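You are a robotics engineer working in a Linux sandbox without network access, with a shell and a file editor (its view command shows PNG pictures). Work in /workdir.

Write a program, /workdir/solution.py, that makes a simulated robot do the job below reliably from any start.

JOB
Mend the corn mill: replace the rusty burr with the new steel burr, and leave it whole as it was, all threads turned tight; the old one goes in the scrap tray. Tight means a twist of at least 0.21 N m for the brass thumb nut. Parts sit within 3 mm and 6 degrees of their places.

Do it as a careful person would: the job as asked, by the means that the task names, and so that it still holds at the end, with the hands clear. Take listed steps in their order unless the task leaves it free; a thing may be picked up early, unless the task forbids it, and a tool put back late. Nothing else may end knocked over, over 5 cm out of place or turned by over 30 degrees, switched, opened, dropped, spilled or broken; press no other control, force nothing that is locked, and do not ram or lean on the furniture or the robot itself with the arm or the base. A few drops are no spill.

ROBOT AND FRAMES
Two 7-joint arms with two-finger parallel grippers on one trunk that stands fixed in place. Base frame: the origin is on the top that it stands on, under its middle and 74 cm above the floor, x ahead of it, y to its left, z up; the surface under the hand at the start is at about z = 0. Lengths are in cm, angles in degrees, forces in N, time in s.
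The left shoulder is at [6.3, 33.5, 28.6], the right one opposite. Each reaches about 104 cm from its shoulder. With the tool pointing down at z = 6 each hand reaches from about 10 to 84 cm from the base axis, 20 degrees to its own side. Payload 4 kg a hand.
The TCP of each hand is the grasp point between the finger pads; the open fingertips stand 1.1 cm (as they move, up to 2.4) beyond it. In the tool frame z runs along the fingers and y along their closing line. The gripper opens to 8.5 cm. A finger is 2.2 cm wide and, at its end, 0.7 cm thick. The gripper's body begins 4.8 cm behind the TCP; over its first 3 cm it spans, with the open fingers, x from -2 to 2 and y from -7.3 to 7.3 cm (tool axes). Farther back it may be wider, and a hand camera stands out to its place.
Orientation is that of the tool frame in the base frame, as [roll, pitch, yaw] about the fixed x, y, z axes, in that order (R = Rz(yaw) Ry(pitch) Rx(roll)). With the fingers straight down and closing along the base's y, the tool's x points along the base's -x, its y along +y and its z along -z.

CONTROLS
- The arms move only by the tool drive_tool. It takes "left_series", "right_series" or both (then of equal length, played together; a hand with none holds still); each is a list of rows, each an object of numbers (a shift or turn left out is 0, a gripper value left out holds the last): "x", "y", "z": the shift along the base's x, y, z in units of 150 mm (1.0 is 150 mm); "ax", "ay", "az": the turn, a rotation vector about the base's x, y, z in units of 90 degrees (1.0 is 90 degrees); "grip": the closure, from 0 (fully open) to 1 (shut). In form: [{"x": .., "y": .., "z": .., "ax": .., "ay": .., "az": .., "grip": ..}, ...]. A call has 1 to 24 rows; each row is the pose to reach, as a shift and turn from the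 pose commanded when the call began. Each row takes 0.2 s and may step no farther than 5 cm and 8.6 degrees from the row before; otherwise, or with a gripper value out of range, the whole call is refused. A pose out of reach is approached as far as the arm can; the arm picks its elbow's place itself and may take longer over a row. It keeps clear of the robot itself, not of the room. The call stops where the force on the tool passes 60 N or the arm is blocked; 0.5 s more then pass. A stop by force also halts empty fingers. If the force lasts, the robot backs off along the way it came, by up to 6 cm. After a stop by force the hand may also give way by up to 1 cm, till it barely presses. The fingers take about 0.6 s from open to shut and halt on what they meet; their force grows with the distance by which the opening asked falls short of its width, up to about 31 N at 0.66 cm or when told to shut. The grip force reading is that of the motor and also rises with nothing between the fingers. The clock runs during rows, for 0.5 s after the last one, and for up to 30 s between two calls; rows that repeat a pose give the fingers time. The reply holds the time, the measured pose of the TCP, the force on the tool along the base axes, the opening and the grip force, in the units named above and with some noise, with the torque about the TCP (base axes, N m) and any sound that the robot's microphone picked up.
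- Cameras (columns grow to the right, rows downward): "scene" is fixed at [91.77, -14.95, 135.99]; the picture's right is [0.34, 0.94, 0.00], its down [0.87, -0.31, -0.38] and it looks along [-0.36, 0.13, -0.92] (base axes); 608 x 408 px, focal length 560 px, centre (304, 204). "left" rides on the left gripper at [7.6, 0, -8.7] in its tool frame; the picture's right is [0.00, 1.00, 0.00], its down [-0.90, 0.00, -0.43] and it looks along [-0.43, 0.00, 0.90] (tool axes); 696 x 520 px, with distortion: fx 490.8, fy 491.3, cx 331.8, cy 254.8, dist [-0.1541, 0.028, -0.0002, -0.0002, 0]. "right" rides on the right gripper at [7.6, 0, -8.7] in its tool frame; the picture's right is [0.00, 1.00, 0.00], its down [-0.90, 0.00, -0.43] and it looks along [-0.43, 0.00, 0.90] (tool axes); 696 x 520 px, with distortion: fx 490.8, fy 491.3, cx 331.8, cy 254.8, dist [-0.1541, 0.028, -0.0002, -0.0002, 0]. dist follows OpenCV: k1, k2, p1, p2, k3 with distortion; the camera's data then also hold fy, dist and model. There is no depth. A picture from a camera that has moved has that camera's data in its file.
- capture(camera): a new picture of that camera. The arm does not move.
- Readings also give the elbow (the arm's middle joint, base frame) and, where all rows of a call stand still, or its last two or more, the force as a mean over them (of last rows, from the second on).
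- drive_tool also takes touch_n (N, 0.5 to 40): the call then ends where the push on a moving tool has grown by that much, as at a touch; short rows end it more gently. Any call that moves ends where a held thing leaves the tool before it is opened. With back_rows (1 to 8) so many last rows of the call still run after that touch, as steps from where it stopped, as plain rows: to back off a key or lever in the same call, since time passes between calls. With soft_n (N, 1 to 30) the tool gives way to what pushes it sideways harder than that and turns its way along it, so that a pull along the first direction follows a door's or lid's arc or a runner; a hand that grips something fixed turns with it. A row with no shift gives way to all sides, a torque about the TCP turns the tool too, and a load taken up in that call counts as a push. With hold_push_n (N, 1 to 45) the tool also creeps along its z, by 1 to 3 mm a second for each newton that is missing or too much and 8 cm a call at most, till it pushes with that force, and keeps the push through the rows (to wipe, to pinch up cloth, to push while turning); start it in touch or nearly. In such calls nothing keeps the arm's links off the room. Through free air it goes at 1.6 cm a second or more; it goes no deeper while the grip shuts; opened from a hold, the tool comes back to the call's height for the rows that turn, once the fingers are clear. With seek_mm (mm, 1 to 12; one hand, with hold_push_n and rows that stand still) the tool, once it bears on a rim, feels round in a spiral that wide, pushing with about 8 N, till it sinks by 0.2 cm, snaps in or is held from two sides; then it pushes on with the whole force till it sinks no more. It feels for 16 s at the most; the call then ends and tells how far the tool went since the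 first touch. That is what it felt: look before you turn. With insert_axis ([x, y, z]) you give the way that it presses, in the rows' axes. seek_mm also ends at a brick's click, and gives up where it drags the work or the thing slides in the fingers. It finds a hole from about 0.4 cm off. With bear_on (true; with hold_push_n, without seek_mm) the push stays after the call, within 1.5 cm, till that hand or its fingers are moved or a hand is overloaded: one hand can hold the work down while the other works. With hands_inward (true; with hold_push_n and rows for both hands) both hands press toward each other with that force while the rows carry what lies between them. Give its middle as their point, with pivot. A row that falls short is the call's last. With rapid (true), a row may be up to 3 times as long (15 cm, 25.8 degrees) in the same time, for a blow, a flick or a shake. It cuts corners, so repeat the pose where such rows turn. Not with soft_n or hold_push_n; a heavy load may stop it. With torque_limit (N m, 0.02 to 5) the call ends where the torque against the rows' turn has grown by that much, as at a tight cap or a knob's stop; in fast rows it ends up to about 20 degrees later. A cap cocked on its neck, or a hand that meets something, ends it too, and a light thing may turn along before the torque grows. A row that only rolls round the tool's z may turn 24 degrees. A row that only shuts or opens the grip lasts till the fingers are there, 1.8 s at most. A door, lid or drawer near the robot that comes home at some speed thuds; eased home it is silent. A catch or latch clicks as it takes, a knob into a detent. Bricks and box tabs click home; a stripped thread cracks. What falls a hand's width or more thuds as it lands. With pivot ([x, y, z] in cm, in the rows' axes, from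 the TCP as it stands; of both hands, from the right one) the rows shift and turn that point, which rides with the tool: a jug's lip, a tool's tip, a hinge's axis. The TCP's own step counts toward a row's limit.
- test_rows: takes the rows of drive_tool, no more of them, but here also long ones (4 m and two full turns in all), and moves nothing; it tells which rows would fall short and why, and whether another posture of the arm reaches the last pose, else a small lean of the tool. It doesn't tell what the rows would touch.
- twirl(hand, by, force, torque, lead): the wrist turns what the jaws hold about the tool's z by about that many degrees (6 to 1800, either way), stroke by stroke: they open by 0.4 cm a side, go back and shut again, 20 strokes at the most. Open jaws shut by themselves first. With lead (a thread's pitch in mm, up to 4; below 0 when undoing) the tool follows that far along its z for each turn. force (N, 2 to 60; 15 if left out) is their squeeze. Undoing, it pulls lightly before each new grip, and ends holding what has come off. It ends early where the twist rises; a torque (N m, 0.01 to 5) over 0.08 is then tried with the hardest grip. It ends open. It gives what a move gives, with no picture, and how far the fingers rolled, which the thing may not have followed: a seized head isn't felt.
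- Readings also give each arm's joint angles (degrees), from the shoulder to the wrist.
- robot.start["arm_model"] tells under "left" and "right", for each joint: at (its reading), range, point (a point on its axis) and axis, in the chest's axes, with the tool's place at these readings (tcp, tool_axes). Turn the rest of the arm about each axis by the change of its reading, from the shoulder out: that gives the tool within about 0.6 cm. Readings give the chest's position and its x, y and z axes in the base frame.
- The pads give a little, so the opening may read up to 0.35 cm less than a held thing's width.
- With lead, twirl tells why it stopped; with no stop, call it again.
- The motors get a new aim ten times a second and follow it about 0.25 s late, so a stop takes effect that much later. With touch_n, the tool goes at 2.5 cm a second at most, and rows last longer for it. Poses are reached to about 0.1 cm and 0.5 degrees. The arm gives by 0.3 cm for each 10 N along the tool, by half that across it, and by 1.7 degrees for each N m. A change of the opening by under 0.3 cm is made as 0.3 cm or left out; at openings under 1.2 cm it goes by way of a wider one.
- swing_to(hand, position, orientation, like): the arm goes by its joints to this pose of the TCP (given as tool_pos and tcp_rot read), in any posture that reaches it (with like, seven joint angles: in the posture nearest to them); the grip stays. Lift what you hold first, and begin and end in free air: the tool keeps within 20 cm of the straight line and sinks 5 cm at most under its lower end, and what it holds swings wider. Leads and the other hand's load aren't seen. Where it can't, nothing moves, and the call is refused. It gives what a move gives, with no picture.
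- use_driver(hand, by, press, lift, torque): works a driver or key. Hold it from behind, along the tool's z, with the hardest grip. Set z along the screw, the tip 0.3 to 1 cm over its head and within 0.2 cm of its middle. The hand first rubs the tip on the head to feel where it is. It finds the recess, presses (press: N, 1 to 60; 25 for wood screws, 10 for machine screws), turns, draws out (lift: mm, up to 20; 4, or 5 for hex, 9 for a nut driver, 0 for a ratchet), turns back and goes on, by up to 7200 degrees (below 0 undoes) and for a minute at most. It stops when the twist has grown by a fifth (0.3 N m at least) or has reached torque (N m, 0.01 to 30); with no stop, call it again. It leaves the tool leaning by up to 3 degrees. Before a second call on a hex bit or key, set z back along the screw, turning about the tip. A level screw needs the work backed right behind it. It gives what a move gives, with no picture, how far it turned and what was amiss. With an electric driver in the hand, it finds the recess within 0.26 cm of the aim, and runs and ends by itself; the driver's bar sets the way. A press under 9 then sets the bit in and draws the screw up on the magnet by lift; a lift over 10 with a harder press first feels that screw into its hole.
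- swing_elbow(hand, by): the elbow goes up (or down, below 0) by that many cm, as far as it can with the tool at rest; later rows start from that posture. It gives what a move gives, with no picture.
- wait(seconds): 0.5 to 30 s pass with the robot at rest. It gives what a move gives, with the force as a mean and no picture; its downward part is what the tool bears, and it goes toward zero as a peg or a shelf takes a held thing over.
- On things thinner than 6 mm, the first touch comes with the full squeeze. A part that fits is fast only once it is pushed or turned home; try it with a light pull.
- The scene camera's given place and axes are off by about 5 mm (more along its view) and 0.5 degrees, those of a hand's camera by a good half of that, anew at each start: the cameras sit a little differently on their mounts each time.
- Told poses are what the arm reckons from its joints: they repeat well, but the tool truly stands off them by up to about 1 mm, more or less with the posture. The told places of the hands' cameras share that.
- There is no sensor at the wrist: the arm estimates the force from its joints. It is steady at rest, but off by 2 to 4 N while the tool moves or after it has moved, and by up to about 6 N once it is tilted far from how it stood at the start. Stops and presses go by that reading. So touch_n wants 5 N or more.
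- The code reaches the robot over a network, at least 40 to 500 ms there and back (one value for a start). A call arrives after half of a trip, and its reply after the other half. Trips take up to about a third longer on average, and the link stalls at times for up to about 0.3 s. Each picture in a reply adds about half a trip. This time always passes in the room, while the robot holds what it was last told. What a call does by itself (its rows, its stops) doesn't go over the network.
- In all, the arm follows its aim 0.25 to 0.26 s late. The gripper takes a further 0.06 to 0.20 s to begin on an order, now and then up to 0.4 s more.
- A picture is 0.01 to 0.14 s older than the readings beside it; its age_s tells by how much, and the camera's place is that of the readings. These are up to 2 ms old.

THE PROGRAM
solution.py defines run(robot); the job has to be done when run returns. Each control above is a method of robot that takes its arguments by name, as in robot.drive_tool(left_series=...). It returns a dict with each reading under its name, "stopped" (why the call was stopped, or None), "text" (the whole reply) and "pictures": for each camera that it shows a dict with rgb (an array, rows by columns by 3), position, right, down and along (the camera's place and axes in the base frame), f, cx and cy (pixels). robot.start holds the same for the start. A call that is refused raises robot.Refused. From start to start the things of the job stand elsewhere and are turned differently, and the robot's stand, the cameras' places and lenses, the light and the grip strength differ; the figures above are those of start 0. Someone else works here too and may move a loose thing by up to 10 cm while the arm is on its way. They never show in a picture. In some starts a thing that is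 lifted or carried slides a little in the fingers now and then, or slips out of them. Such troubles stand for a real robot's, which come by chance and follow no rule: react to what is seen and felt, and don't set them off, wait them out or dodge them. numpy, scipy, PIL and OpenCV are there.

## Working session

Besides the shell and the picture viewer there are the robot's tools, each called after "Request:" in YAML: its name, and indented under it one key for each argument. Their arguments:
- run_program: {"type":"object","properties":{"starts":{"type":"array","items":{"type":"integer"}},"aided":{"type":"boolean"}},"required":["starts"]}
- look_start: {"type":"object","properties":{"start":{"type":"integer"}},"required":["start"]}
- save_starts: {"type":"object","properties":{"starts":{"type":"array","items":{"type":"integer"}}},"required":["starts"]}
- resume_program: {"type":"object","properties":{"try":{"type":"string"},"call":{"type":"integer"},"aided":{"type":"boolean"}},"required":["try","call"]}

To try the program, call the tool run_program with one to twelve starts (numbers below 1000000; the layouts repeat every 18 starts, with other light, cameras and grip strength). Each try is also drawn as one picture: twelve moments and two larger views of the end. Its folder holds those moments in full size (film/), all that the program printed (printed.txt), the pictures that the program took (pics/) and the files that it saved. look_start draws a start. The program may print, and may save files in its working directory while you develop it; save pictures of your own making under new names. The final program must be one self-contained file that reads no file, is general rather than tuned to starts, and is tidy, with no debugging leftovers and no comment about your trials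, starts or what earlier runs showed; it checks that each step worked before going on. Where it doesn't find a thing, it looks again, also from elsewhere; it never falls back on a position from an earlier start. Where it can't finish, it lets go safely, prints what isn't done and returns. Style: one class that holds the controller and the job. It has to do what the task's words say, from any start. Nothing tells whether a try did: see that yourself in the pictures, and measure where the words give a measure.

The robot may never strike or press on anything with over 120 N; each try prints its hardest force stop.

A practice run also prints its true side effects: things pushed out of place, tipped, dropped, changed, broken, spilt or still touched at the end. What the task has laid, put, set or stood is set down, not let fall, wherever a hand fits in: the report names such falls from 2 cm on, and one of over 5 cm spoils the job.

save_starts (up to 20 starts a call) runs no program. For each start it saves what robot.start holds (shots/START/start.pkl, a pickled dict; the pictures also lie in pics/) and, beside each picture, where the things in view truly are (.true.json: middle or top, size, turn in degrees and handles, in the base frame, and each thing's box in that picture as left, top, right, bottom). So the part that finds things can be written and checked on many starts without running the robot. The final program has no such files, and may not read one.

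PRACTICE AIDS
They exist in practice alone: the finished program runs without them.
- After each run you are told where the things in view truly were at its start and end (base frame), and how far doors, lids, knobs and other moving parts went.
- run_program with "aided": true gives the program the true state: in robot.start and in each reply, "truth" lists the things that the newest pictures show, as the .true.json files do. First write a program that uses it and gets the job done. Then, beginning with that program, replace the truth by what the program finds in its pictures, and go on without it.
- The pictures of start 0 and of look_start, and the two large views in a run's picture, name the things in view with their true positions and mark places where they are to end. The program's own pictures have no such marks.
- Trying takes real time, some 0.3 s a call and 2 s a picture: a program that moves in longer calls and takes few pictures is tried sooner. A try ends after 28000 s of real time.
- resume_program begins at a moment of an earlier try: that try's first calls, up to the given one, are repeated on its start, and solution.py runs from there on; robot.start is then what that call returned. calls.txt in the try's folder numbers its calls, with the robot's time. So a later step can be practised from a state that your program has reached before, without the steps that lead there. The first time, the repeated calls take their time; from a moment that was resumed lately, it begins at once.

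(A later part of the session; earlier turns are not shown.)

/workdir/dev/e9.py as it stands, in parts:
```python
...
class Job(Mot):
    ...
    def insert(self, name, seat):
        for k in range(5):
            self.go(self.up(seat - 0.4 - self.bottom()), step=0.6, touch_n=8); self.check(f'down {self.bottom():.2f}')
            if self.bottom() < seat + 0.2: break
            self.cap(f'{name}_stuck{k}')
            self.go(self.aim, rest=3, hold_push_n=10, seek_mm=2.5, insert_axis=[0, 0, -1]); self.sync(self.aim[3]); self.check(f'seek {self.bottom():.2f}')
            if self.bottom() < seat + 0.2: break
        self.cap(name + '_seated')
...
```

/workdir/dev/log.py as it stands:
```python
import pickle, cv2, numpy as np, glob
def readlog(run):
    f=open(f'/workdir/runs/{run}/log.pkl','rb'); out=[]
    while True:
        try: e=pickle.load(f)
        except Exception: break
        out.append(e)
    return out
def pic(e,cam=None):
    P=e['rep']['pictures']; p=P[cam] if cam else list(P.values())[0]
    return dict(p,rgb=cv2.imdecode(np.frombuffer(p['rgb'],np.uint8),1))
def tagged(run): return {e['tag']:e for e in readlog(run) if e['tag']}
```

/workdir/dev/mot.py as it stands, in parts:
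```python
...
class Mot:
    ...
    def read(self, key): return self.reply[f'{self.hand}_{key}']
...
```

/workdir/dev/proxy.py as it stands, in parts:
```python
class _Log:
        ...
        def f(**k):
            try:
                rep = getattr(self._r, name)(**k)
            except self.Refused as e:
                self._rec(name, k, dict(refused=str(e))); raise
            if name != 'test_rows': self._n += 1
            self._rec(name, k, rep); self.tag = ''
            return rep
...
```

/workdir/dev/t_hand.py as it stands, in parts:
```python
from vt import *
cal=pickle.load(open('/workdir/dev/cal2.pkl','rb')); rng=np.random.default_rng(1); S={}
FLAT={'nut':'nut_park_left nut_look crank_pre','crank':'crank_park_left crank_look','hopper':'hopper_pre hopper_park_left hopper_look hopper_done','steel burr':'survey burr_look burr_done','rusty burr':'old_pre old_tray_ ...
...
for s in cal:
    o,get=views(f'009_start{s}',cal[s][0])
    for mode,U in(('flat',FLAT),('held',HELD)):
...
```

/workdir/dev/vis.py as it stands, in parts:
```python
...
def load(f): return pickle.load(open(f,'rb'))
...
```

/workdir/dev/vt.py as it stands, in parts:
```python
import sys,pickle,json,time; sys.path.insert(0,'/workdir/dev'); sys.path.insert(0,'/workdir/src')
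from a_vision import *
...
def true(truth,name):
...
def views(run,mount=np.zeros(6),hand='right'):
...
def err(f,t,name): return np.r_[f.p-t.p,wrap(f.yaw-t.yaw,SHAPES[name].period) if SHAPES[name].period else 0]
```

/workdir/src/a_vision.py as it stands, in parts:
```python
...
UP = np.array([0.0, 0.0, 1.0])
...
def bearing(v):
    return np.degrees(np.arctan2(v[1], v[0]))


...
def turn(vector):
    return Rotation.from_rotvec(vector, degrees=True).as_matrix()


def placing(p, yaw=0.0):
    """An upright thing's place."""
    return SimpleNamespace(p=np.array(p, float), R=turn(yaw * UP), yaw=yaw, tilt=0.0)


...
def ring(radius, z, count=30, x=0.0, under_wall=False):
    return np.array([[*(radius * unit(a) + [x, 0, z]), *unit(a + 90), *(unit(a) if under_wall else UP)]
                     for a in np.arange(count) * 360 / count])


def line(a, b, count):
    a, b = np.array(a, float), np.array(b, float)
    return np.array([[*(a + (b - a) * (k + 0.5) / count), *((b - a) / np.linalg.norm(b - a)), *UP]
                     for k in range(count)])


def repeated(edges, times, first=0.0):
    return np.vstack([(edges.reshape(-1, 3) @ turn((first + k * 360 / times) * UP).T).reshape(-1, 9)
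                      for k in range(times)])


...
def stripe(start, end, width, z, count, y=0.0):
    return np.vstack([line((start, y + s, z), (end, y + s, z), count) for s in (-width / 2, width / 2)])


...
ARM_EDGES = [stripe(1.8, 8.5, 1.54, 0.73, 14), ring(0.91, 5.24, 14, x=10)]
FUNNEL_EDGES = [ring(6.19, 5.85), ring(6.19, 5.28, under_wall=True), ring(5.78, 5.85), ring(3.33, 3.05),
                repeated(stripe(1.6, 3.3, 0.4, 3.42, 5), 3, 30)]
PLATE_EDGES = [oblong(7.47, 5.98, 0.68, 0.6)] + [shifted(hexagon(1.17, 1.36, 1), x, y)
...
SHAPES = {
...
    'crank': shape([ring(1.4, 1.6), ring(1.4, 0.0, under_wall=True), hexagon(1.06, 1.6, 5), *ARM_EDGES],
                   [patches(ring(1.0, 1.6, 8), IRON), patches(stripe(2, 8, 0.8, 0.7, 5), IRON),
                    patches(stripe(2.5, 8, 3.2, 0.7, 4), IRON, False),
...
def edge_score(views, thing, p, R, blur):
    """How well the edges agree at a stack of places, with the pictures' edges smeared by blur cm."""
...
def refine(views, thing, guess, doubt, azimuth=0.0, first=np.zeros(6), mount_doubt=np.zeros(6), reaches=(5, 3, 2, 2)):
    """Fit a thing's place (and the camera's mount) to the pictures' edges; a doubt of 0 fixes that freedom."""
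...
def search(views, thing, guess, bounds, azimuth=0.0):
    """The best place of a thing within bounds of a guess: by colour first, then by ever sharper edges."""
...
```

View /workdir/view/a.png

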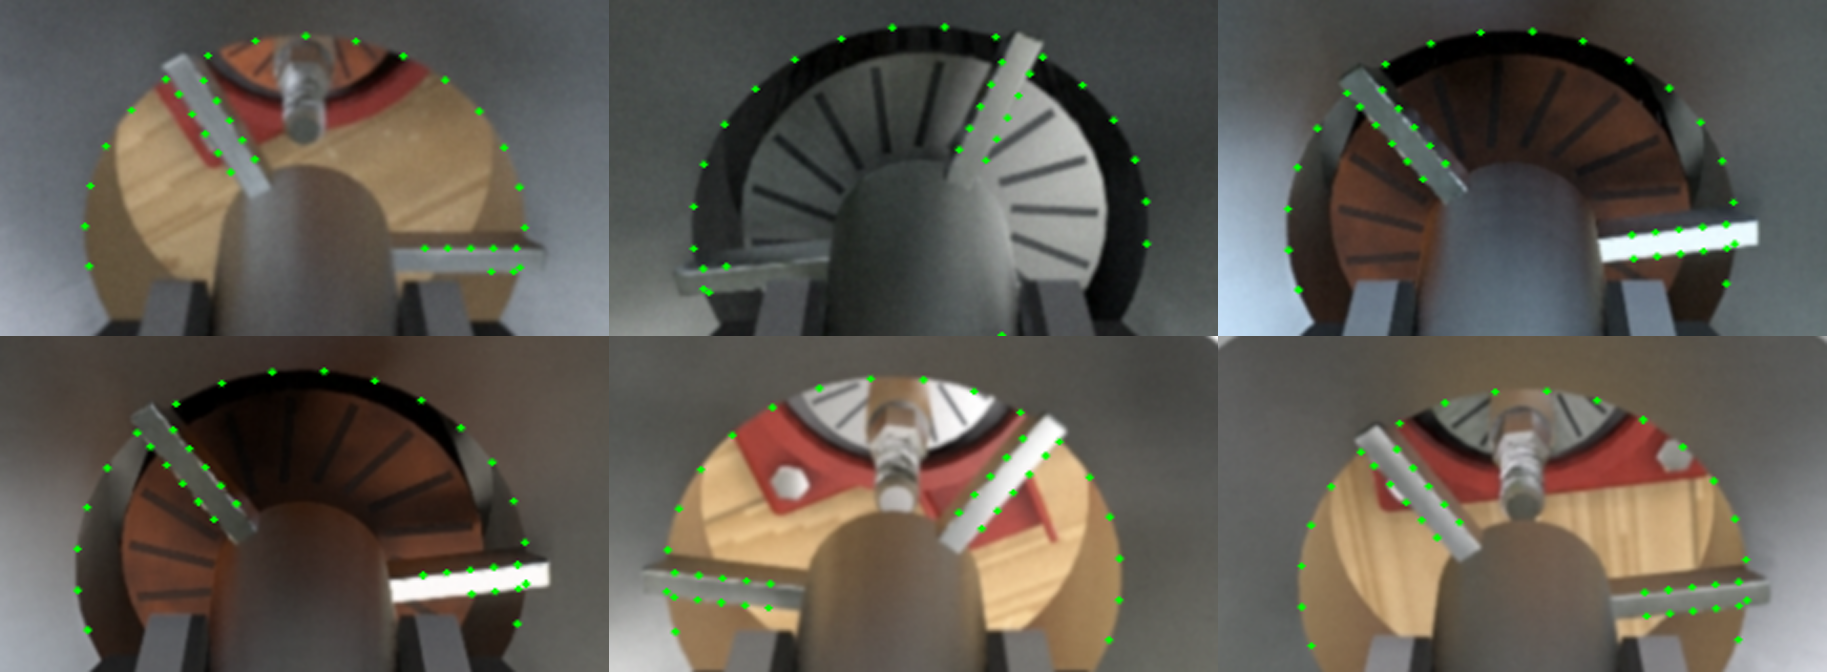

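```bash
cd /workdir && python3 - <<'E'
s=open('src/a_vision.py').read()
s=s.replace("""def line(a, b, count):
    a, b = np.array(a, float), np.array(b, float)
    return np.array([[*(a + (b - a) * (k + 0.5) / count), *((b - a) / np.linalg.norm(b - a)), *UP]""","""def line(a, b, count, side=UP):
    a, b = np.array(a, float), np.array(b, float)
    return np.array([[*(a + (b - a) * (k + 0.5) / count), *((b - a) / np.linalg.norm(b - a)), *side]""")
s=s.replace("""FUNNEL_EDGES = [ring(6.19, 5.85), ring(6.19, 5.28, under_wall=True), ring(5.78, 5.85), ring(3.33, 3.05),
                repeated(stripe(1.6, 3.3, 0.4, 3.42, 5), 3, 30)]""","""SPOKE_EDGES = [stripe(1.4, 3.6, 0.4, 3.42, 6), line((3.7, -0.15, 3.42), (3.7, 0.15, 3.42), 3),
               *(line((1.8, 0.2 * s, 2.6), (3.2, 0.2 * s, 2.6), 4, (0, s, 0)) for s in (-1, 1))]
FUNNEL_EDGES = [ring(6.19, 5.85), ring(6.19, 5.28, under_wall=True), ring(5.78, 5.85), ring(3.33, 3.05),
                repeated(np.vstack(SPOKE_EDGES), 3, 30)]""")
open('src/a_vision.py','w').write(s)
E
cat > /tmp/t1.py <<'E'
import sys; sys.path.insert(0,'/workdir/dev')
from vt import *
cal=pickle.load(open('/workdir/dev/cal2.pkl','rb')); O=[]
for s in cal:
    o,get=views(f'009_start{s}',cal[s][0])
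    for t in 'hopper_lifted hopper_hover2 hopper_park_over'.split():
        if t in o: v=get(t); tr=true(v.truth,'hopper'); O.append((v,refine([v],SHAPES['hopper'],tr,[.2,.2,.2,1,1,.5])))
def sc(e): th=SimpleNamespace(edges=repeated(e,3,30)); return round(float(np.mean([edge_score([v],th,f.p[None],f.R[None],0.01)[0] for v,f in O])),2)
print([(round(z,2),sc(np.vstack([line((1.8,.2*s,z),(3.2,.2*s,z),4,(0,s,0)) for s in(-1,1)]))) for z in np.arange(2.3,3.2,.1)])
print([(round(x,2),sc(line((x,-.15,3.42),(x,.15,3.42),3))) for x in np.arange(3.4,4,.05)])
E
python3 /tmp/t1.py | sed 's/np.float64//g'
```

```text
[((2.3), 0.06), ((2.4), 0.05), ((2.5), 0.06), ((2.6), 0.08), ((2.7), 0.11), ((2.8), 0.17), ((2.9), 0.2), ((3.0), 0.19), ((3.1), 0.17), ((3.2), 0.26)]
[((3.4), -0.25), ((3.45), -0.2), ((3.5), 0.11), ((3.55), 0.57), ((3.6), 0.7), ((3.65), 0.55), ((3.7), 0.13), ((3.75), -0.01), ((3.8), -0.01), ((3.85), -0.01), ((3.9), -0.01), ((3.95), -0.01), ((4.0), -0.01)]
```

```bash
cd /workdir && python3 - <<'E'
s=open('src/a_vision.py').read()
s=s.replace("stripe(1.4, 3.6, 0.4, 3.42, 6), line((3.7, -0.15, 3.42), (3.7, 0.15, 3.42), 3)","stripe(1.4, 3.5, 0.4, 3.42, 6), line((3.6, -0.15, 3.42), (3.6, 0.15, 3.42), 3)").replace("0.2 * s, 2.6)","0.2 * s, 2.85)")
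open('src/a_vision.py','w').write(s)
E
cat > /tmp/t2.py <<'E'
import sys; sys.path.insert(0,'/workdir/dev')
from vt import *
cal=pickle.load(open('/workdir/dev/cal2.pkl','rb')); S={}
for s in cal:
    o,get=views(f'009_start{s}'); V=[get(t) for t in('survey','cal0','cal1','cal2')]; tr=true(V[1].truth,'mill')
    g=search(V[:1],SHAPES['mill'],placing(tr.p+[1,-1,0],tr.yaw+5),[4,4,0,0,0,20])
    M=refine(V,SHAPES['mill'],g,[.5,.5,.2,0,0,2],mount_doubt=[.25]*3+[.25]*3,reaches=(14,12,10,8,6,4,3,2,2)); m=M.x[6:]
    print(s,'M',np.round(err(M,tr,'mill'),2).tolist(),'mount err',np.round(m-cal[s][0],2).tolist(),round(M.edges,2))
    o,get=views(f'009_start{s}',m); line_=''
    for name,t in(('steel burr','burr_hover2'),('hopper','hopper_hover2'),('crank','crank_hover2'),('nut','nut_hover2')):
        if t not in o: continue
        v=get(t); x=true(v.truth,name); az=bearing(v.hand.R[:,0]); f=search([v],SHAPES[name],x,[.8,.3,.8,1,10,9],az)
        d=((f.p-M.p)-(x.p-tr.p))@turn(az*UP); S.setdefault(name,[]).append(d); line_+=f' {name} {np.round(d,2).tolist()}'
    for t in('old_pre','burr_done'):
        if t in o:
            v=get(t); f=refine([v],SHAPES['bare mill'],M,[.2,.2,0,0,0,1]); line_+=f' bare {np.round((f.p-M.p)[:2],2).tolist()}'
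    print('   ',line_)
for k,x in S.items(): print(k,np.round(np.mean(x,0),2),np.round(np.std(x,0),2))
E
(cd dev; python3 t_hand.py > /tmp/o2 2>&1 &) ; python3 /tmp/t2.py; sleep 45; grep -E "hopper" /tmp/o2
```

```text
0 M [0.05, 0.0, 0.03, -0.1] mount err [-0.04, 0.01, -0.05, -0.01, -0.01, 0.06] 0.57
     bare [0.01, 0.02]
1 M [-0.06, -0.07, -0.07, -0.1] mount err [-0.01, -0.06, 0.01, -0.01, 0.14, 0.02] 0.57
     steel burr [-0.0, 0.02, 0.07] hopper [0.03, -0.02, -0.0] bare [0.01, -0.01] bare [-0.03, -0.07]
2 M [-0.01, -0.11, -0.01, 0.02] mount err [-0.04, -0.03, -0.02, -0.05, -0.0, -0.07] 0.6
     steel burr [0.11, 0.01, 0.02] hopper [0.07, 0.12, 0.03] crank [-0.03, 0.02, 0.09] nut [0.03, -0.1, 0.06] bare [-0.05, 0.03] bare [-0.04, 0.02]
3 M [0.03, -0.02, -0.0, -0.01] mount err [0.01, -0.02, -0.01, -0.04, 0.03, 0.05] 0.61
     steel burr [0.05, -0.06, 0.02] bare [0.0, -0.02] bare [0.03, 0.03]
5 M [0.04, 0.06, 0.1, 0.06] mount err [0.01, 0.03, -0.06, 0.04, 0.06, -0.04] 0.57
     steel burr [-0.04, -0.04, -0.11] hopper [0.04, 0.03, -0.03] crank [0.02, 0.09, -0.03] nut [-0.05, 0.04, -0.02] bare [0.03, -0.07] bare [0.0, -0.04]
6 M [0.0, -0.07, -0.03, -0.04] mount err [-0.05, -0.02, 0.04, -0.06, 0.09, 0.05] 0.61
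     steel burr [0.05, 0.03, -0.03] hopper [-0.03, 0.02, 0.02] crank [0.03, -0.01, -0.03] nut [0.06, 0.03, -0.01] bare [-0.03, 0.02] bare [-0.04, 0.03]
8 M [-0.02, 0.02, 0.07, -0.09] mount err [-0.01, 0.02, -0.1, 0.02, 0.04, 0.03] 0.58
     steel burr [-0.11, -0.0, 0.05] hopper [0.06, -0.01, 0.02] crank [-0.05, -0.02, 0.02] nut [-0.03, 0.03, -0.0] bare [0.06, -0.03] bare [0.04, -0.03]
11 M [0.02, -0.03, 0.02, -0.1] mount err [-0.0, -0.02, -0.04, -0.04, -0.03, 0.1] 0.58
     steel burr [-0.0, 0.03, 0.0] hopper [-0.03, -0.03, 0.06] bare [0.04, 0.03] bare [0.02, 0.01]
14 M [0.02, 0.02, 0.01, -0.01] mount err [-0.02, -0.02, -0.02, -0.12, 0.02, -0.04] 0.6
     steel burr [-0.01, 0.06, -0.02] hopper [0.04, -0.01, -0.02] crank [0.02, 0.0, -0.01] nut [-0.05, 0.02, -0.01] bare [-0.05, 0.03] bare [-0.03, -0.01]
steel burr [0.   0.01 0.  ] [0.06 0.04 0.05]
hopper [0.03 0.01 0.01] [0.04 0.05 0.03]
crank [-0.    0.02  0.01] [0.03 0.04 0.04]
nut [-0.01  0.01  0.  ] [0.04 0.05 0.03]
```

```bash
cd /workdir && grep -E "hopper" /tmp/o2; python3 - <<'E'
import pickle,numpy as np
for s in range(18):
    st=pickle.load(open(f'/workdir/shots/{s}/start.pkl','rb'))
    print(s,st['chest position'],st['left_tool_pos'],st['left_tcp_rot'][2],st['right_tool_pos'],st['right_tcp_rot'][2],np.round(st['right_joint angles']).astype(int).tolist(),np.round(st['left_joint angles']).astype(int).tolist()) if s%2==0 else 0
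m=st['arm_model']
for h in m: print(h,m[h]['range'],np.round(m[h]['axis'][0],1),m[h]['point'][1])
E
cat > /tmp/t1.py <<'E'
import sys; sys.path.insert(0,'/workdir/dev')
from vt import *
cal=pickle.load(open('/workdir/dev/cal2.pkl','rb'))
o,get=views('009_start2',cal[2][0]); M=placing(cal[2][1],cal[2][2])
# chute corners by triangulation
def ray(v,uv):
    K=np.array([[v.focal[0],0,v.centre[0]],[0,v.focal[1],v.centre[1]],[0,0,1]]); n=cv2.undistortPoints(np.array([[uv]],float),K,v.dist)[0,0]; d=v.R@[*n,1]; return v.p,d/np.linalg.norm(d)
def tri(obs):
    A=np.zeros((3,3));b=np.zeros(3)
    for t,uv in obs:
        p,d=ray(get(t),np.array(uv)/0.9); P=np.eye(3)-np.outer(d,d); A+=P; b+=P@p
    return np.round((np.linalg.solve(A,b)-M.p)@M.R,1)
print(tri([('survey',(375,298)),('cal2',(158,580-468)),('hopper_hover2',(990-626,16))]),tri([('survey',(377,328)),('cal2',(177,528-468)),('hopper_hover2',(1030-626,49))]))
print(tri([('cal2',(177,528-468)),('hopper_hover2',(990-626,16)),('hopper_done',(1630-1252,12))]),tri([('cal2',(158,580-468)),('hopper_hover2',(1030-626,49)),('hopper_done',(1676-1252,52))]))
E
python3 /tmp/t1.py
```

```text
('flat', 'hopper') 33 mad [0.03 0.04 0.   0.18 0.  ] edges [0.7  0.73 0.78] col [0.94 0.94 1.  ] t 0.31
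('held', 'hopper') 48 mad [0.04 0.05 0.03 0.33 0.24] edges [0.61 0.68 0.74] col [0.65 0.74 0.92] t 0.29
0 [0.01, -0.0, 28.59] [32.24, 19.25, 39.99] 180.0 [36.08, -10.57, 43.62] -180.0 [33, 9, -5, 73, 1, 98, 143] [29, -2, 2, 92, 0, 91, 153]
2 [0.01, 0.0, 28.56] [32.32, 19.22, 41.8] 180.0 [44.27, -12.47, 33.58] 180.0 [7, 20, -31, 80, 10, 83, 143] [28, -2, 0, 88, 0, 94, 153]
4 [0.01, -0.01, 28.59] [45.98, -0.11, 37.75] 180.0 [41.48, -47.09, 37.78] 179.9 [26, 13, 62, 85, -12, 89, -144] [35, 30, -10, 54, 5, 96, 137]
6 [-0.01, -0.01, 28.59] [45.9, 2.61, 42.92] -180.0 [42.3, -39.13, 42.89] -180.0 [46, 13, 74, 78, -13, 98, -154] [35, 28, -4, 47, 2, 105, 142]
8 [-0.01, 0.01, 28.58] [37.63, -0.2, 46.57] -180.0 [39.37, -48.78, 37.76] 180.0 [3, 8, 34, 86, -4, 87, -149] [43, 23, -6, 49, 3, 109, 132]
10 [-0.01, 0.01, 28.59] [45.65, -5.47, 40.96] 180.0 [40.09, -42.86, 45.34] -179.9 [43, 12, 77, 75, -12, 102, -149] [41, 38, -10, 35, 7, 108, 133]
12 [0.01, 0.01, 28.57] [45.55, -6.53, 39.51] -180.0 [37.17, -50.51, 37.56] 180.0 [-2, 6, 31, 88, -3, 87, -147] [49, 38, 12, 37, -7, 106, 138]
14 [-0.01, 0.0, 28.56] [45.85, -3.94, 38.64] 180.0 [31.99, -33.04, 39.78] -180.0 [97, -31, 54, 98, 26, 100, 138] [39, 34, -8, 44, 5, 101, 135]
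16 [0.0, 0.02, 28.59] [34.25, 15.79, 44.8] -180.0 [33.48, -17.14, 45.09] 180.0 [34, 1, 4, 79, 0, 100, 150] [26, 3, -6, 78, 0, 99, 148]
left [[-175.0, 175.0], [-126.0, 126.0], [-175.0, 175.0], [2.0, 145.0], [-175.0, 175.0], [-117.0, 117.0], [-175.0, 175.0]] [ 0.  0. -1.] [6.33, 33.42, 0.0]
right [[-175.0, 175.0], [-126.0, 126.0], [-175.0, 175.0], [2.0, 145.0], [-175.0, 175.0], [-117.0, 117.0], [-175.0, 175.0]] [0. 0. 1.] [6.53, -32.89, 0.0]
[ 1.8 -9.1  3.5] [-1.8 -9.1  3.7]
[  0.4 -10.8  -7.5] [-0.2 -8.2 10. ]
```

```bash
cd /workdir && ls -la . src dev && cat src/a_vision.py
```

```text
.:
total 64
drwxr-xr-x  9 agent agent  4096 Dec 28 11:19 .
drwxr-xr-x 22 root  root   4096 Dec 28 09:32 ..
drwxr-xr-x  2 agent agent  4096 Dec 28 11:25 dev
drwxr-xr-x  2 agent agent  4096 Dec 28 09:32 pics
drwxr-xr-x 24 agent agent  4096 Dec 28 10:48 runs
drwxr-xr-x 20 agent agent  4096 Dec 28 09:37 shots
-rw-r--r--  1 agent agent 22708 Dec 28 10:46 solution.py
drwxr-xr-x  2 agent agent  4096 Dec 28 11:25 src
drwxr-xr-x  3 agent agent  4096 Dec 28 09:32 start0
drwxr-xr-x  2 agent agent  4096 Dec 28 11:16 view

dev:
total 2988
drwxr-xr-x 2 agent agent    4096 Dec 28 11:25 .
drwxr-xr-x 9 agent agent    4096 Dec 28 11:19 ..
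-rw-r--r-- 1 agent agent    5365 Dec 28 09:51 base.py
-rw-r--r-- 1 agent agent    1528 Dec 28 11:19 cal.pkl
-rw-r--r-- 1 agent agent    1562 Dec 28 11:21 cal2.pkl
-rw-r--r-- 1 agent agent     721 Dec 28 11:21 dims.pkl
-rw-r--r-- 1 agent agent    2956 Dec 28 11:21 dims.py
-rw-r--r-- 1 agent agent    4011 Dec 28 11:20 dims2.py
-rw-r--r-- 1 agent agent    2431 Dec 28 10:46 dry.py
-rw-r--r-- 1 agent agent    1517 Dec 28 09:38 e1.py
-rw-r--r-- 1 agent agent     698 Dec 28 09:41 e2.py
-rw-r--r-- 1 agent agent     752 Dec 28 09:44 e3.py
-rw-r--r-- 1 agent agent     396 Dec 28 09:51 e4.py
-rw-r--r-- 1 agent agent    1717 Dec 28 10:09 e5.py
-rw-r--r-- 1 agent agent    1048 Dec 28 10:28 e6.py
-rw-r--r-- 1 agent agent     484 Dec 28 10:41 e8.py
-rw-r--r-- 1 agent agent   16249 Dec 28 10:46 e9.py
-rw-r--r-- 1 agent agent    5181 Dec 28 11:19 fit0.py
-rw-r--r-- 1 agent agent     460 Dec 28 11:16 log.py
-rw-r--r-- 1 agent agent     649 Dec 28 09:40 mont.py
-rw-r--r-- 1 agent agent    5323 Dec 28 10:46 mot.py
-rw-r--r-- 1 agent agent    1136 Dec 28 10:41 proxy.py
-rw-r--r-- 1 agent agent 2920544 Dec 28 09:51 start1.pkl
-rw-r--r-- 1 agent agent    2165 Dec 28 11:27 t_hand.py
-rw-r--r-- 1 agent agent     654 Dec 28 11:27 t_scene.py
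-rw-r--r-- 1 agent agent     842 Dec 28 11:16 tags.py
-rw-r--r-- 1 agent agent    2139 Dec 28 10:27 vis.py
-rw-r--r-- 1 agent agent    2701 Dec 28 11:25 vt.py

src:
total 28
drwxr-xr-x 2 agent agent  4096 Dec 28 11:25 .
drwxr-xr-x 9 agent agent  4096 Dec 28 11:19 ..
-rw-r--r-- 1 agent agent 17340 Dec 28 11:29 a_vision.py
"""Mend the corn mill: take it apart, change the burr, and build it up again.

Lengths are in cm and angles in degrees. A part's origin is the middle of its bore at its underside.
A tool pose is [x, y, z, azimuth, lean, roll]: the azimuth is the bearing of the camera's side of the
hand, and a lean tips the fingers toward that bearing.
"""
from types import SimpleNamespace

import cv2
import numpy as np
from scipy.spatial.transform import Rotation

UP = np.array([0.0, 0.0, 1.0])
WOOD, STEEL, IRON, BRASS, RED, RUST, PAPER, HIDDEN = (1 << k for k in range(8))


# ---------------------------------------------------------------- geometry

def unit(azimuth):
    return np.array([np.cos(np.radians(azimuth)), np.sin(np.radians(azimuth)), 0.0])


def bearing(v):
    return np.degrees(np.arctan2(v[1], v[0]))


def wrap(angle, period=360.0):
    return (angle + period / 2) % period - period / 2


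def turn(vector):
    return Rotation.from_rotvec(vector, degrees=True).as_matrix()


def placing(p, yaw=0.0):
    """An upright thing's place."""
    return SimpleNamespace(p=np.array(p, float), R=turn(yaw * UP), yaw=yaw, tilt=0.0)


def spread_out(points, at):
    """Points of a thing in the base frame; further columns are kept."""
    points = np.array(points, float)
    points[:, :3] = points[:, :3] @ at.R.T + at.p
    return points


# ---------------------------------------------------------------- what the things look like
# An edge sample is [point, tangent, side it is seen from]; a patch is [point, colours, wanted or not].

def ring(radius, z, count=30, x=0.0, under_wall=False):
    return np.array([[*(radius * unit(a) + [x, 0, z]), *unit(a + 90), *(unit(a) if under_wall else UP)]
                     for a in np.arange(count) * 360 / count])


def line(a, b, count, side=UP):
    a, b = np.array(a, float), np.array(b, float)
    return np.array([[*(a + (b - a) * (k + 0.5) / count), *((b - a) / np.linalg.norm(b - a)), *side]
                     for k in range(count)])


def repeated(edges, times, first=0.0):
    return np.vstack([(edges.reshape(-1, 3) @ turn((first + k * 360 / times) * UP).T).reshape(-1, 9)
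                      for k in range(times)])


def shifted(samples, x=0.0, y=0.0, z=0.0):
    return samples + np.pad([x, y, z], (0, samples.shape[1] - 3))


def hexagon(flats, z, count):
    return repeated(line((flats / 2, -flats / 4.2, z), (flats / 2, flats / 4.2, z), count), 6)


def stripe(start, end, width, z, count, y=0.0):
    return np.vstack([line((start, y + s, z), (end, y + s, z), count) for s in (-width / 2, width / 2)])


def oblong(x, y, z, corner):
    return repeated(np.vstack([line((x, corner - y, z), (x, y - corner, z), 12),
                               line((corner - x, y, z), (x - corner, y, z), 12)]), 2)


def patches(samples, colours, wanted=True):
    return np.array([[*s[:3], colours, wanted] for s in samples])


def shape(edges, colours, size, period):
    return SimpleNamespace(edges=np.vstack(edges), patches=np.vstack(colours), size=size, period=period)


def burr_shape(colour, face):
    return shape([ring(2.8, 2.2, 48), hexagon(1.68, 2.2, 6), repeated(stripe(1.5, 2.5, 0.14, 2.2, 2, 0.4), 18)],
                 [patches(ring(1.15, 2.2, 8), face), patches(ring(2.3, 2.2, 12), face),
                  patches(ring(3.9, 0.0, 12), colour, False)], 2.8, 60)


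NUT_EDGES = [ring(1.35, 1.8), ring(0.42, 1.8), ring(1.49, 0.7, under_wall=True)]
ARM_EDGES = [stripe(1.8, 8.5, 1.54, 0.73, 14), ring(0.91, 5.24, 14, x=10)]
SPOKE_EDGES = [stripe(1.4, 3.5, 0.4, 3.42, 6), line((3.6, -0.15, 3.42), (3.6, 0.15, 3.42), 3),
               *(line((1.8, 0.2 * s, 2.85), (3.2, 0.2 * s, 2.85), 4, (0, s, 0)) for s in (-1, 1))]
FUNNEL_EDGES = [ring(6.19, 5.85), ring(6.19, 5.28, under_wall=True), ring(5.78, 5.85), ring(3.33, 3.05),
                repeated(np.vstack(SPOKE_EDGES), 3, 30)]
PLATE_EDGES = [oblong(7.47, 5.98, 0.68, 0.6)] + [shifted(hexagon(1.17, 1.36, 1), x, y)
                                                  for x in (-6.2, 6.2) for y in (-4.7, 4.7)]
LEAFLET_LEAN = np.array([0.0, 13.5, 26.5])
SHAPES = {
    'nut': shape(NUT_EDGES, [patches(ring(0.9, 1.8, 8), BRASS), patches(ring(1.3, 1.2, 8), BRASS),
                             patches(ring(0.15, 1.8, 3), WOOD, False), patches(ring(2.5, 0.6, 10), BRASS, False)], 1.5, 0),
    'crank': shape([ring(1.4, 1.6), ring(1.4, 0.0, under_wall=True), hexagon(1.06, 1.6, 5), *ARM_EDGES],
                   [patches(ring(1.0, 1.6, 8), IRON), patches(stripe(2, 8, 0.8, 0.7, 5), IRON),
                    patches(stripe(2.5, 8, 3.2, 0.7, 4), IRON, False),
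                    patches(ring(0.6, 4.5, 4, x=10), WOOD | RUST)], 6.0, 360),
    'hopper': shape([*FUNNEL_EDGES, ring(1.3, 7.7, 24), ring(0.74, 7.7, 24)],
                    [patches(ring(4.4, 4.3, 12), STEEL), patches(ring(5.6, 5.6, 16), STEEL),
                     patches(ring(7.2, 5.5, 16), STEEL, False)], 4.0, 120),
    'steel burr': burr_shape(STEEL, STEEL | IRON),
    'rusty burr': burr_shape(RUST, RUST),
    'tray': shape([oblong(6.43, 5.48, 2.35, 1.2)],
                  [patches(oblong(5.3, 4.3, 1.0, 0)[::2], STEEL | RUST), patches(ring(2.5, 0.4, 6), STEEL | RUST),
                   patches(oblong(7.6, 6.6, 1.5, 0)[::2], STEEL, False)], 6.0, 180),
    'bare mill': shape([*PLATE_EDGES, ring(4.59, 6.9), ring(3.98, 6.9), ring(0.3, 17.4, 16)],
                       [patches(ring(4.3, 6.9, 12), RED), patches(stripe(-7, 7, 7, 0.8, 2), RED)], 6.0, 180),
    'mill': shape([*PLATE_EDGES, shifted(np.vstack(FUNNEL_EDGES), z=6.2), shifted(np.vstack(ARM_EDGES), z=14),
                   shifted(np.vstack(NUT_EDGES), z=15.6)],
                  [patches(ring(5.2, 11.3, 16), STEEL), patches(ring(0.9, 17.4, 6), BRASS),
                   patches(stripe(2.5, 8.5, 0.6, 14.7, 4), IRON), patches(oblong(6.8, 5.3, 0.8, 1.5)[::4], RED),
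                   patches(oblong(9.5, 8, 0, 0)[::6], RED, False)], 6.0, 360),
    'leaflet': shape([line((-21, 0, 0), (21, 0, 0), 24), line((-21, 13.5, 26.5), (21, 13.5, 26.5), 12)]
                     + [line((x, 0, 0), (x, 13.5, 26.5), 16) for x in (-21, 21)],
                     [patches(line((-21, 0, 0), (21, 0, 0), 10)[:, :3] + k * LEAFLET_LEAN, colours, wanted)
                      for k, colours, wanted in ((0.03, PAPER, True), (0.3, WOOD, False), (0.55, PAPER, True),
                                                 (0.95, PAPER, True))]
                     + [patches(line((x, 0, 0), (x, 13.5, 26.5), 6), PAPER, abs(x) < 21) for x in (-23, -20, 20, 23)]
                     + [patches(line((-21, -1.5, 0), (21, -1.5, 0), 12), WOOD)], 15.0, 360),
}


# ---------------------------------------------------------------- pictures

def colour_labels(image):
    """Colour flags for each pixel, with the colour cast taken out by the table's wood."""
    logs = np.log(image + 4)
    redness, yellowness, light = logs[..., 0] - logs[..., 1], logs[..., 1] - logs[..., 2], image.max(axis=2)
    woody = (abs(redness - 0.18) < 0.11) & (abs(yellowness - 0.36) < 0.13) & (light > 90)
    if woody.mean() > 0.05:
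        redness, yellowness = redness + 0.17 - np.median(redness[woody]), yellowness + 0.33 - np.median(yellowness[woody])
    glare = (image[..., :2].min(axis=2) > 205) & (redness < 0.09)
    wood = (abs(redness - 0.19) < 0.12) & (abs(yellowness - 0.37) < 0.15) & (light > 55)
    return (WOOD * wood
            + STEEL * ((redness < 0.08) & (redness + yellowness < 0.17) & (light > 55))
            + IRON * ((redness < 0.12) & (yellowness < 0.16) & (light < 110))
            + BRASS * ((yellowness > 0.6) | (yellowness - redness > 0.4) | glare)
            + RED * ((redness > 0.36) & (yellowness < 0.2))
            + RUST * ((redness > 0.3) & (abs(yellowness - 0.38) < 0.22))
            + PAPER * ((abs(redness - 0.03) < 0.08) & (abs(yellowness - 0.1) < 0.11) & (light > 95))).astype(np.uint8)


def view_of(picture):
    """A picture with its camera, its colour flags and its grain (the edges' direction, as a doubled angle)."""
    image = cv2.GaussianBlur(np.asarray(picture['rgb'], np.float32), (0, 0), 0.7)
    gx, gy = (cv2.Sobel(image, -1, k, 1 - k, scale=1 / 8) for k in (1, 0))
    xx, yy, xy = (cv2.GaussianBlur((a * b).sum(axis=2), (0, 0), 0.8) for a, b in ((gx, gx), (gy, gy), (gx, gy)))
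    labels = colour_labels(image)
    bare = cv2.erode(labels & WOOD, np.ones((5, 5), np.uint8))
    axes = np.array([picture['right'], picture['down'], picture['along']]).T
    return SimpleNamespace(
        image=image, labels=labels, grain=np.dstack([yy - xx, -2 * xy]) * ((1 - bare) / (xx + yy + 60))[..., None],
        p=np.array(picture['position'], float), R=Rotation.from_matrix(axes).as_matrix(),
        focal=np.array([picture['f'], picture.get('fy', picture['f'])]), centre=np.array([picture['cx'], picture['cy']]),
        dist=np.array(picture.get('dist', np.zeros(5)), float))


def remounted(view, change):
    """The view with its camera shifted and turned in its own axes."""
    return SimpleNamespace(**dict(vars(view), p=view.p + view.R @ change[:3], R=view.R @ turn(change[3:])))


def project(view, points):
    c = (points - view.p) @ view.R
    x, y = (c[..., k] / np.maximum(c[..., 2], 1e-3) for k in (0, 1))
    r = np.minimum(x * x + y * y, 1.5)
    k1, k2, p1, p2, k3 = view.dist
    g = 1 + r * (k1 + r * (k2 + r * k3))
    return np.stack([x * g + 2 * p1 * x * y + p2 * (r + 2 * x * x),
                     y * g + p1 * (r + 2 * y * y) + 2 * p2 * x * y], axis=-1) * view.focal + view.centre


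def hide_fingers(view, hand, opening):
    """Flag the pixels that the hand's own fingers cover."""
    y, tip = opening / 2, 2.35 - 1.2 * (opening / 8.5) ** 2.5
    for side in (-1, 1):
        for solid in ([(y, tip), (y + 0.9, tip), (y + 1.7, tip - 1.9), (y, tip - 3.8), (y + 1.7, tip - 3.8)],
                      [(y + 0.1, tip - 3.2), (y + 2.4, tip - 3.2), (7.3, -5.0), (y * 0.8, -5.5)]):
            corners = spread_out([(x, side * a, b) for a, b in solid for x in (-1.1, 1.2)], hand)
            hull = cv2.convexHull(np.round(project(view, corners)).astype(np.int32))
            cv2.fillConvexPoly(view.labels, hull, HIDDEN)


def labels_at(view, uv):
    height, width = view.labels.shape
    u, v = np.round(uv[..., 0]).astype(int), np.round(uv[..., 1]).astype(int)
    inside = (u > 1) & (u < width - 2) & (v > 1) & (v < height - 2)
    return np.where(inside, view.labels[v * inside, u * inside], HIDDEN)


def read_at(layer, uv):
    return cv2.remap(layer, np.clip(uv, -9, 9999).astype(np.float32), None, cv2.INTER_LINEAR)


def edges_in(view, edges, p, R):
    """Pixels, directions and visibility of a thing's edge samples, for one place or a stack of places."""
    points, tangents, sides = (edges[:, k:k + 3] @ np.swapaxes(R, -1, -2) for k in (0, 3, 6))
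    points = points + p[..., None, :]
    uv = project(view, points)
    along = project(view, points + 0.02 * tangents) - uv
    sight = view.p - points
    seen = ((sight * sides).sum(axis=-1) > 0.15 * np.linalg.norm(sight, axis=-1)) & (labels_at(view, uv) != HIDDEN)
    return uv, along / (np.linalg.norm(along, axis=-1, keepdims=True) + 1e-12), seen


def along_grain(grain, along):
    return grain[..., 0] * (along[..., 0] ** 2 - along[..., 1] ** 2) + grain[..., 1] * 2 * along[..., 0] * along[..., 1]


def colour_score(views, thing, p, R):
    """How well the colours agree at a stack of places; both the thing and its surroundings have to."""
    points = thing.patches[:, :3] @ np.swapaxes(R, -1, -2) + p[:, None]
    labels = np.array([labels_at(view, project(view, points)) for view in views])
    seen, wanted = labels != HIDDEN, thing.patches[:, 4] > 0
    agree = (((labels & thing.patches[:, 3].astype(int)) > 0) == wanted) & seen
    score = agree[..., wanted].sum(axis=(0, 2)) / np.maximum(seen[..., wanted].sum(axis=(0, 2)), 0.5 * wanted.sum())
    return score * (1 - (seen & ~agree)[..., ~wanted].sum(axis=(0, 2)) / (seen[..., ~wanted].sum(axis=(0, 2)) + 4))


def edge_score(views, thing, p, R, blur):
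    """How well the edges agree at a stack of places, with the pictures' edges smeared by blur cm."""
    total, count = 0.0, 0
    for view in views:
        pixels = max(0.5, blur * view.focal[0] / np.linalg.norm(p[0] - view.p))
        uv, along, seen = edges_in(view, thing.edges, p, R)
        grain = read_at(cv2.GaussianBlur(view.grain, (0, 0), pixels), uv)
        total += (along_grain(grain, along) * seen).sum(axis=1) * (1 + pixels / 3)
        count += seen.sum(axis=1)
    return total / np.maximum(count, 0.4 * len(thing.edges))


def nearest_edges(view, edges, p, R, reach):
    """For each edge sample the picture's nearest edge within reach pixels: place, normal, weight, visibility."""
    uv, along, seen = edges_in(view, edges, p, R)
    normal = along[:, ::-1] * [1, -1]
    steps = np.arange(-reach - 1, reach + 1.01, 0.5)
    across = uv[:, None] + steps[:, None] * normal[:, None]
    profile = sum(read_at(view.image, across + k * along[:, None]) for k in (-1.5, 0, 1.5)) / 3
    slope = np.linalg.norm(profile[:, 2:] - profile[:, :-2], axis=2)
    before, here, after, steps = slope[:, :-2], slope[:, 1:-1], slope[:, 2:], steps[2:-2]
    grain = read_at(view.grain, across[:, 2:-2])
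    parallel = along_grain(grain, along[:, None]) > 0.8 * np.linalg.norm(grain, axis=2)
    weight = ((here >= before) & (here > after) & parallel) * here ** 2 / (here ** 2 + 25)
    best = np.arange(len(uv)), np.argmax(weight * np.exp(-(steps / reach) ** 2), axis=1)
    fraction = np.clip(0.25 * (before - after)[best] / np.minimum((before - 2 * here + after)[best], -1e-6), -0.3, 0.3)
    return uv + (steps[best[1]] + fraction)[:, None] * normal, normal, weight[best] * seen, seen


def displaced(guess, x, azimuth):
    """Places reached from a guess by shifts and turns, given along and across a bearing."""
    axes = turn(azimuth * UP)
    return guess.p + x[..., :3] @ axes.T, turn(x[..., 3:6] @ axes.T) @ guess.R


def refine(views, thing, guess, doubt, azimuth=0.0, first=np.zeros(6), mount_doubt=np.zeros(6), reaches=(5, 3, 2, 2)):
    """Fit a thing's place (and the camera's mount) to the pictures' edges; a doubt of 0 fixes that freedom."""
    doubt, x = np.array([*doubt, *mount_doubt], float), np.array([*first, *np.zeros(6)])
    free = np.flatnonzero(doubt)

    def state(x):
        return [remounted(view, x[6:]) for view in views], *displaced(guess, x, azimuth)

    def misses(x):
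        cameras, p, R = state(x)
        points = thing.edges[:, :3] @ R.T + p
        return np.concatenate([((project(c, points) - m[0]) * m[1]).sum(axis=1) for c, m in zip(cameras, matches)])

    for reach in reaches:
        cameras, p, R = state(x)
        matches = [nearest_edges(camera, thing.edges, p, R, reach) for camera in cameras]
        weight, seen = (np.concatenate([m[k] for m in matches]) for k in (2, 3))
        miss, step = misses(x), np.zeros(len(free))
        slope = np.array([misses(x + 0.001 * doubt[k] * np.eye(12)[k]) - miss for k in free]).T * 1000
        for _ in range(4):
            trust = 0.3 * weight / (1 + ((miss + slope @ step) / (0.4 * reach)) ** 2) ** 2
            step = -np.linalg.solve(slope.T @ (trust[:, None] * slope) + np.eye(len(free)),
                                    slope.T @ (trust * miss) + x[free] / doubt[free])
        x[free] += step * doubt[free]
    cameras, p, R = state(x)
    return SimpleNamespace(p=p, R=R, yaw=bearing(R[:, 0]), tilt=np.degrees(np.arccos(min(R[2, 2], 1))), x=x,
                           edges=(weight / (1 + (misses(x) / 1.2) ** 4)).sum() / max(seen.sum(), 0.4 * len(thing.edges)),
                           colours=colour_score(cameras, thing, p[None], R[None])[0])


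def search(views, thing, guess, bounds, azimuth=0.0):
    """The best place of a thing within bounds of a guess: by colour first, then by ever sharper edges."""
    random = np.random.default_rng(0)
    bounds = np.array([*bounds[:5], min(bounds[5], thing.period / 2)], float)
    scale = np.array([1, 1, 1] + [57.3 / thing.size] * 3)
    step = min(bounds[0] / 2, max(0.6, thing.size / 7))
    count = int(np.clip(np.prod(np.maximum(1.5 * bounds / scale / step, 1)), 1000, 60000))
    x = random.uniform(-1, 1, (count, 6)) * bounds * (np.arange(count) > 0)[:, None]
    x = x[np.argsort(-colour_score(views, thing, *displaced(guess, x, azimuth)))[:1000], None]
    for keep in (64, 32, 16, 10, 6, 4, 3, 3):
        p, R = displaced(guess, x.reshape(-1, 6), azimuth)
        score = (colour_score(views, thing, p, R) + edge_score(views, thing, p, R, 0.6 * step)).reshape(len(x), -1)
        order = np.argsort(-score.max(axis=1))[:keep]
        parents = x[order, score.argmax(axis=1)[order]]
        noise = random.normal(size=(keep, 640 // keep, 6)) * np.minimum(step * scale, bounds / 2)
        noise[:, 0] = 0
        x, step = np.clip(parents[:, None] + noise, -bounds, bounds), 0.65 * step
    fits = [refine(views, thing, guess, bounds / 2, azimuth, first, reaches=(8, 5, 3, 2, 2)) for first in parents]
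    best = max(fits, key=merit)
    spun = np.array([[*best.x[:5], yaw] for yaw in np.arange(-bounds[5], bounds[5] + 1)])
    first = spun[np.argmax(edge_score(views, thing, *displaced(guess, spun, azimuth), 0.03))]
    return max(best, refine(views, thing, guess, bounds / 2, azimuth, first), key=merit)


def merit(fit):
    return fit.edges + 0.3 * fit.colours
```

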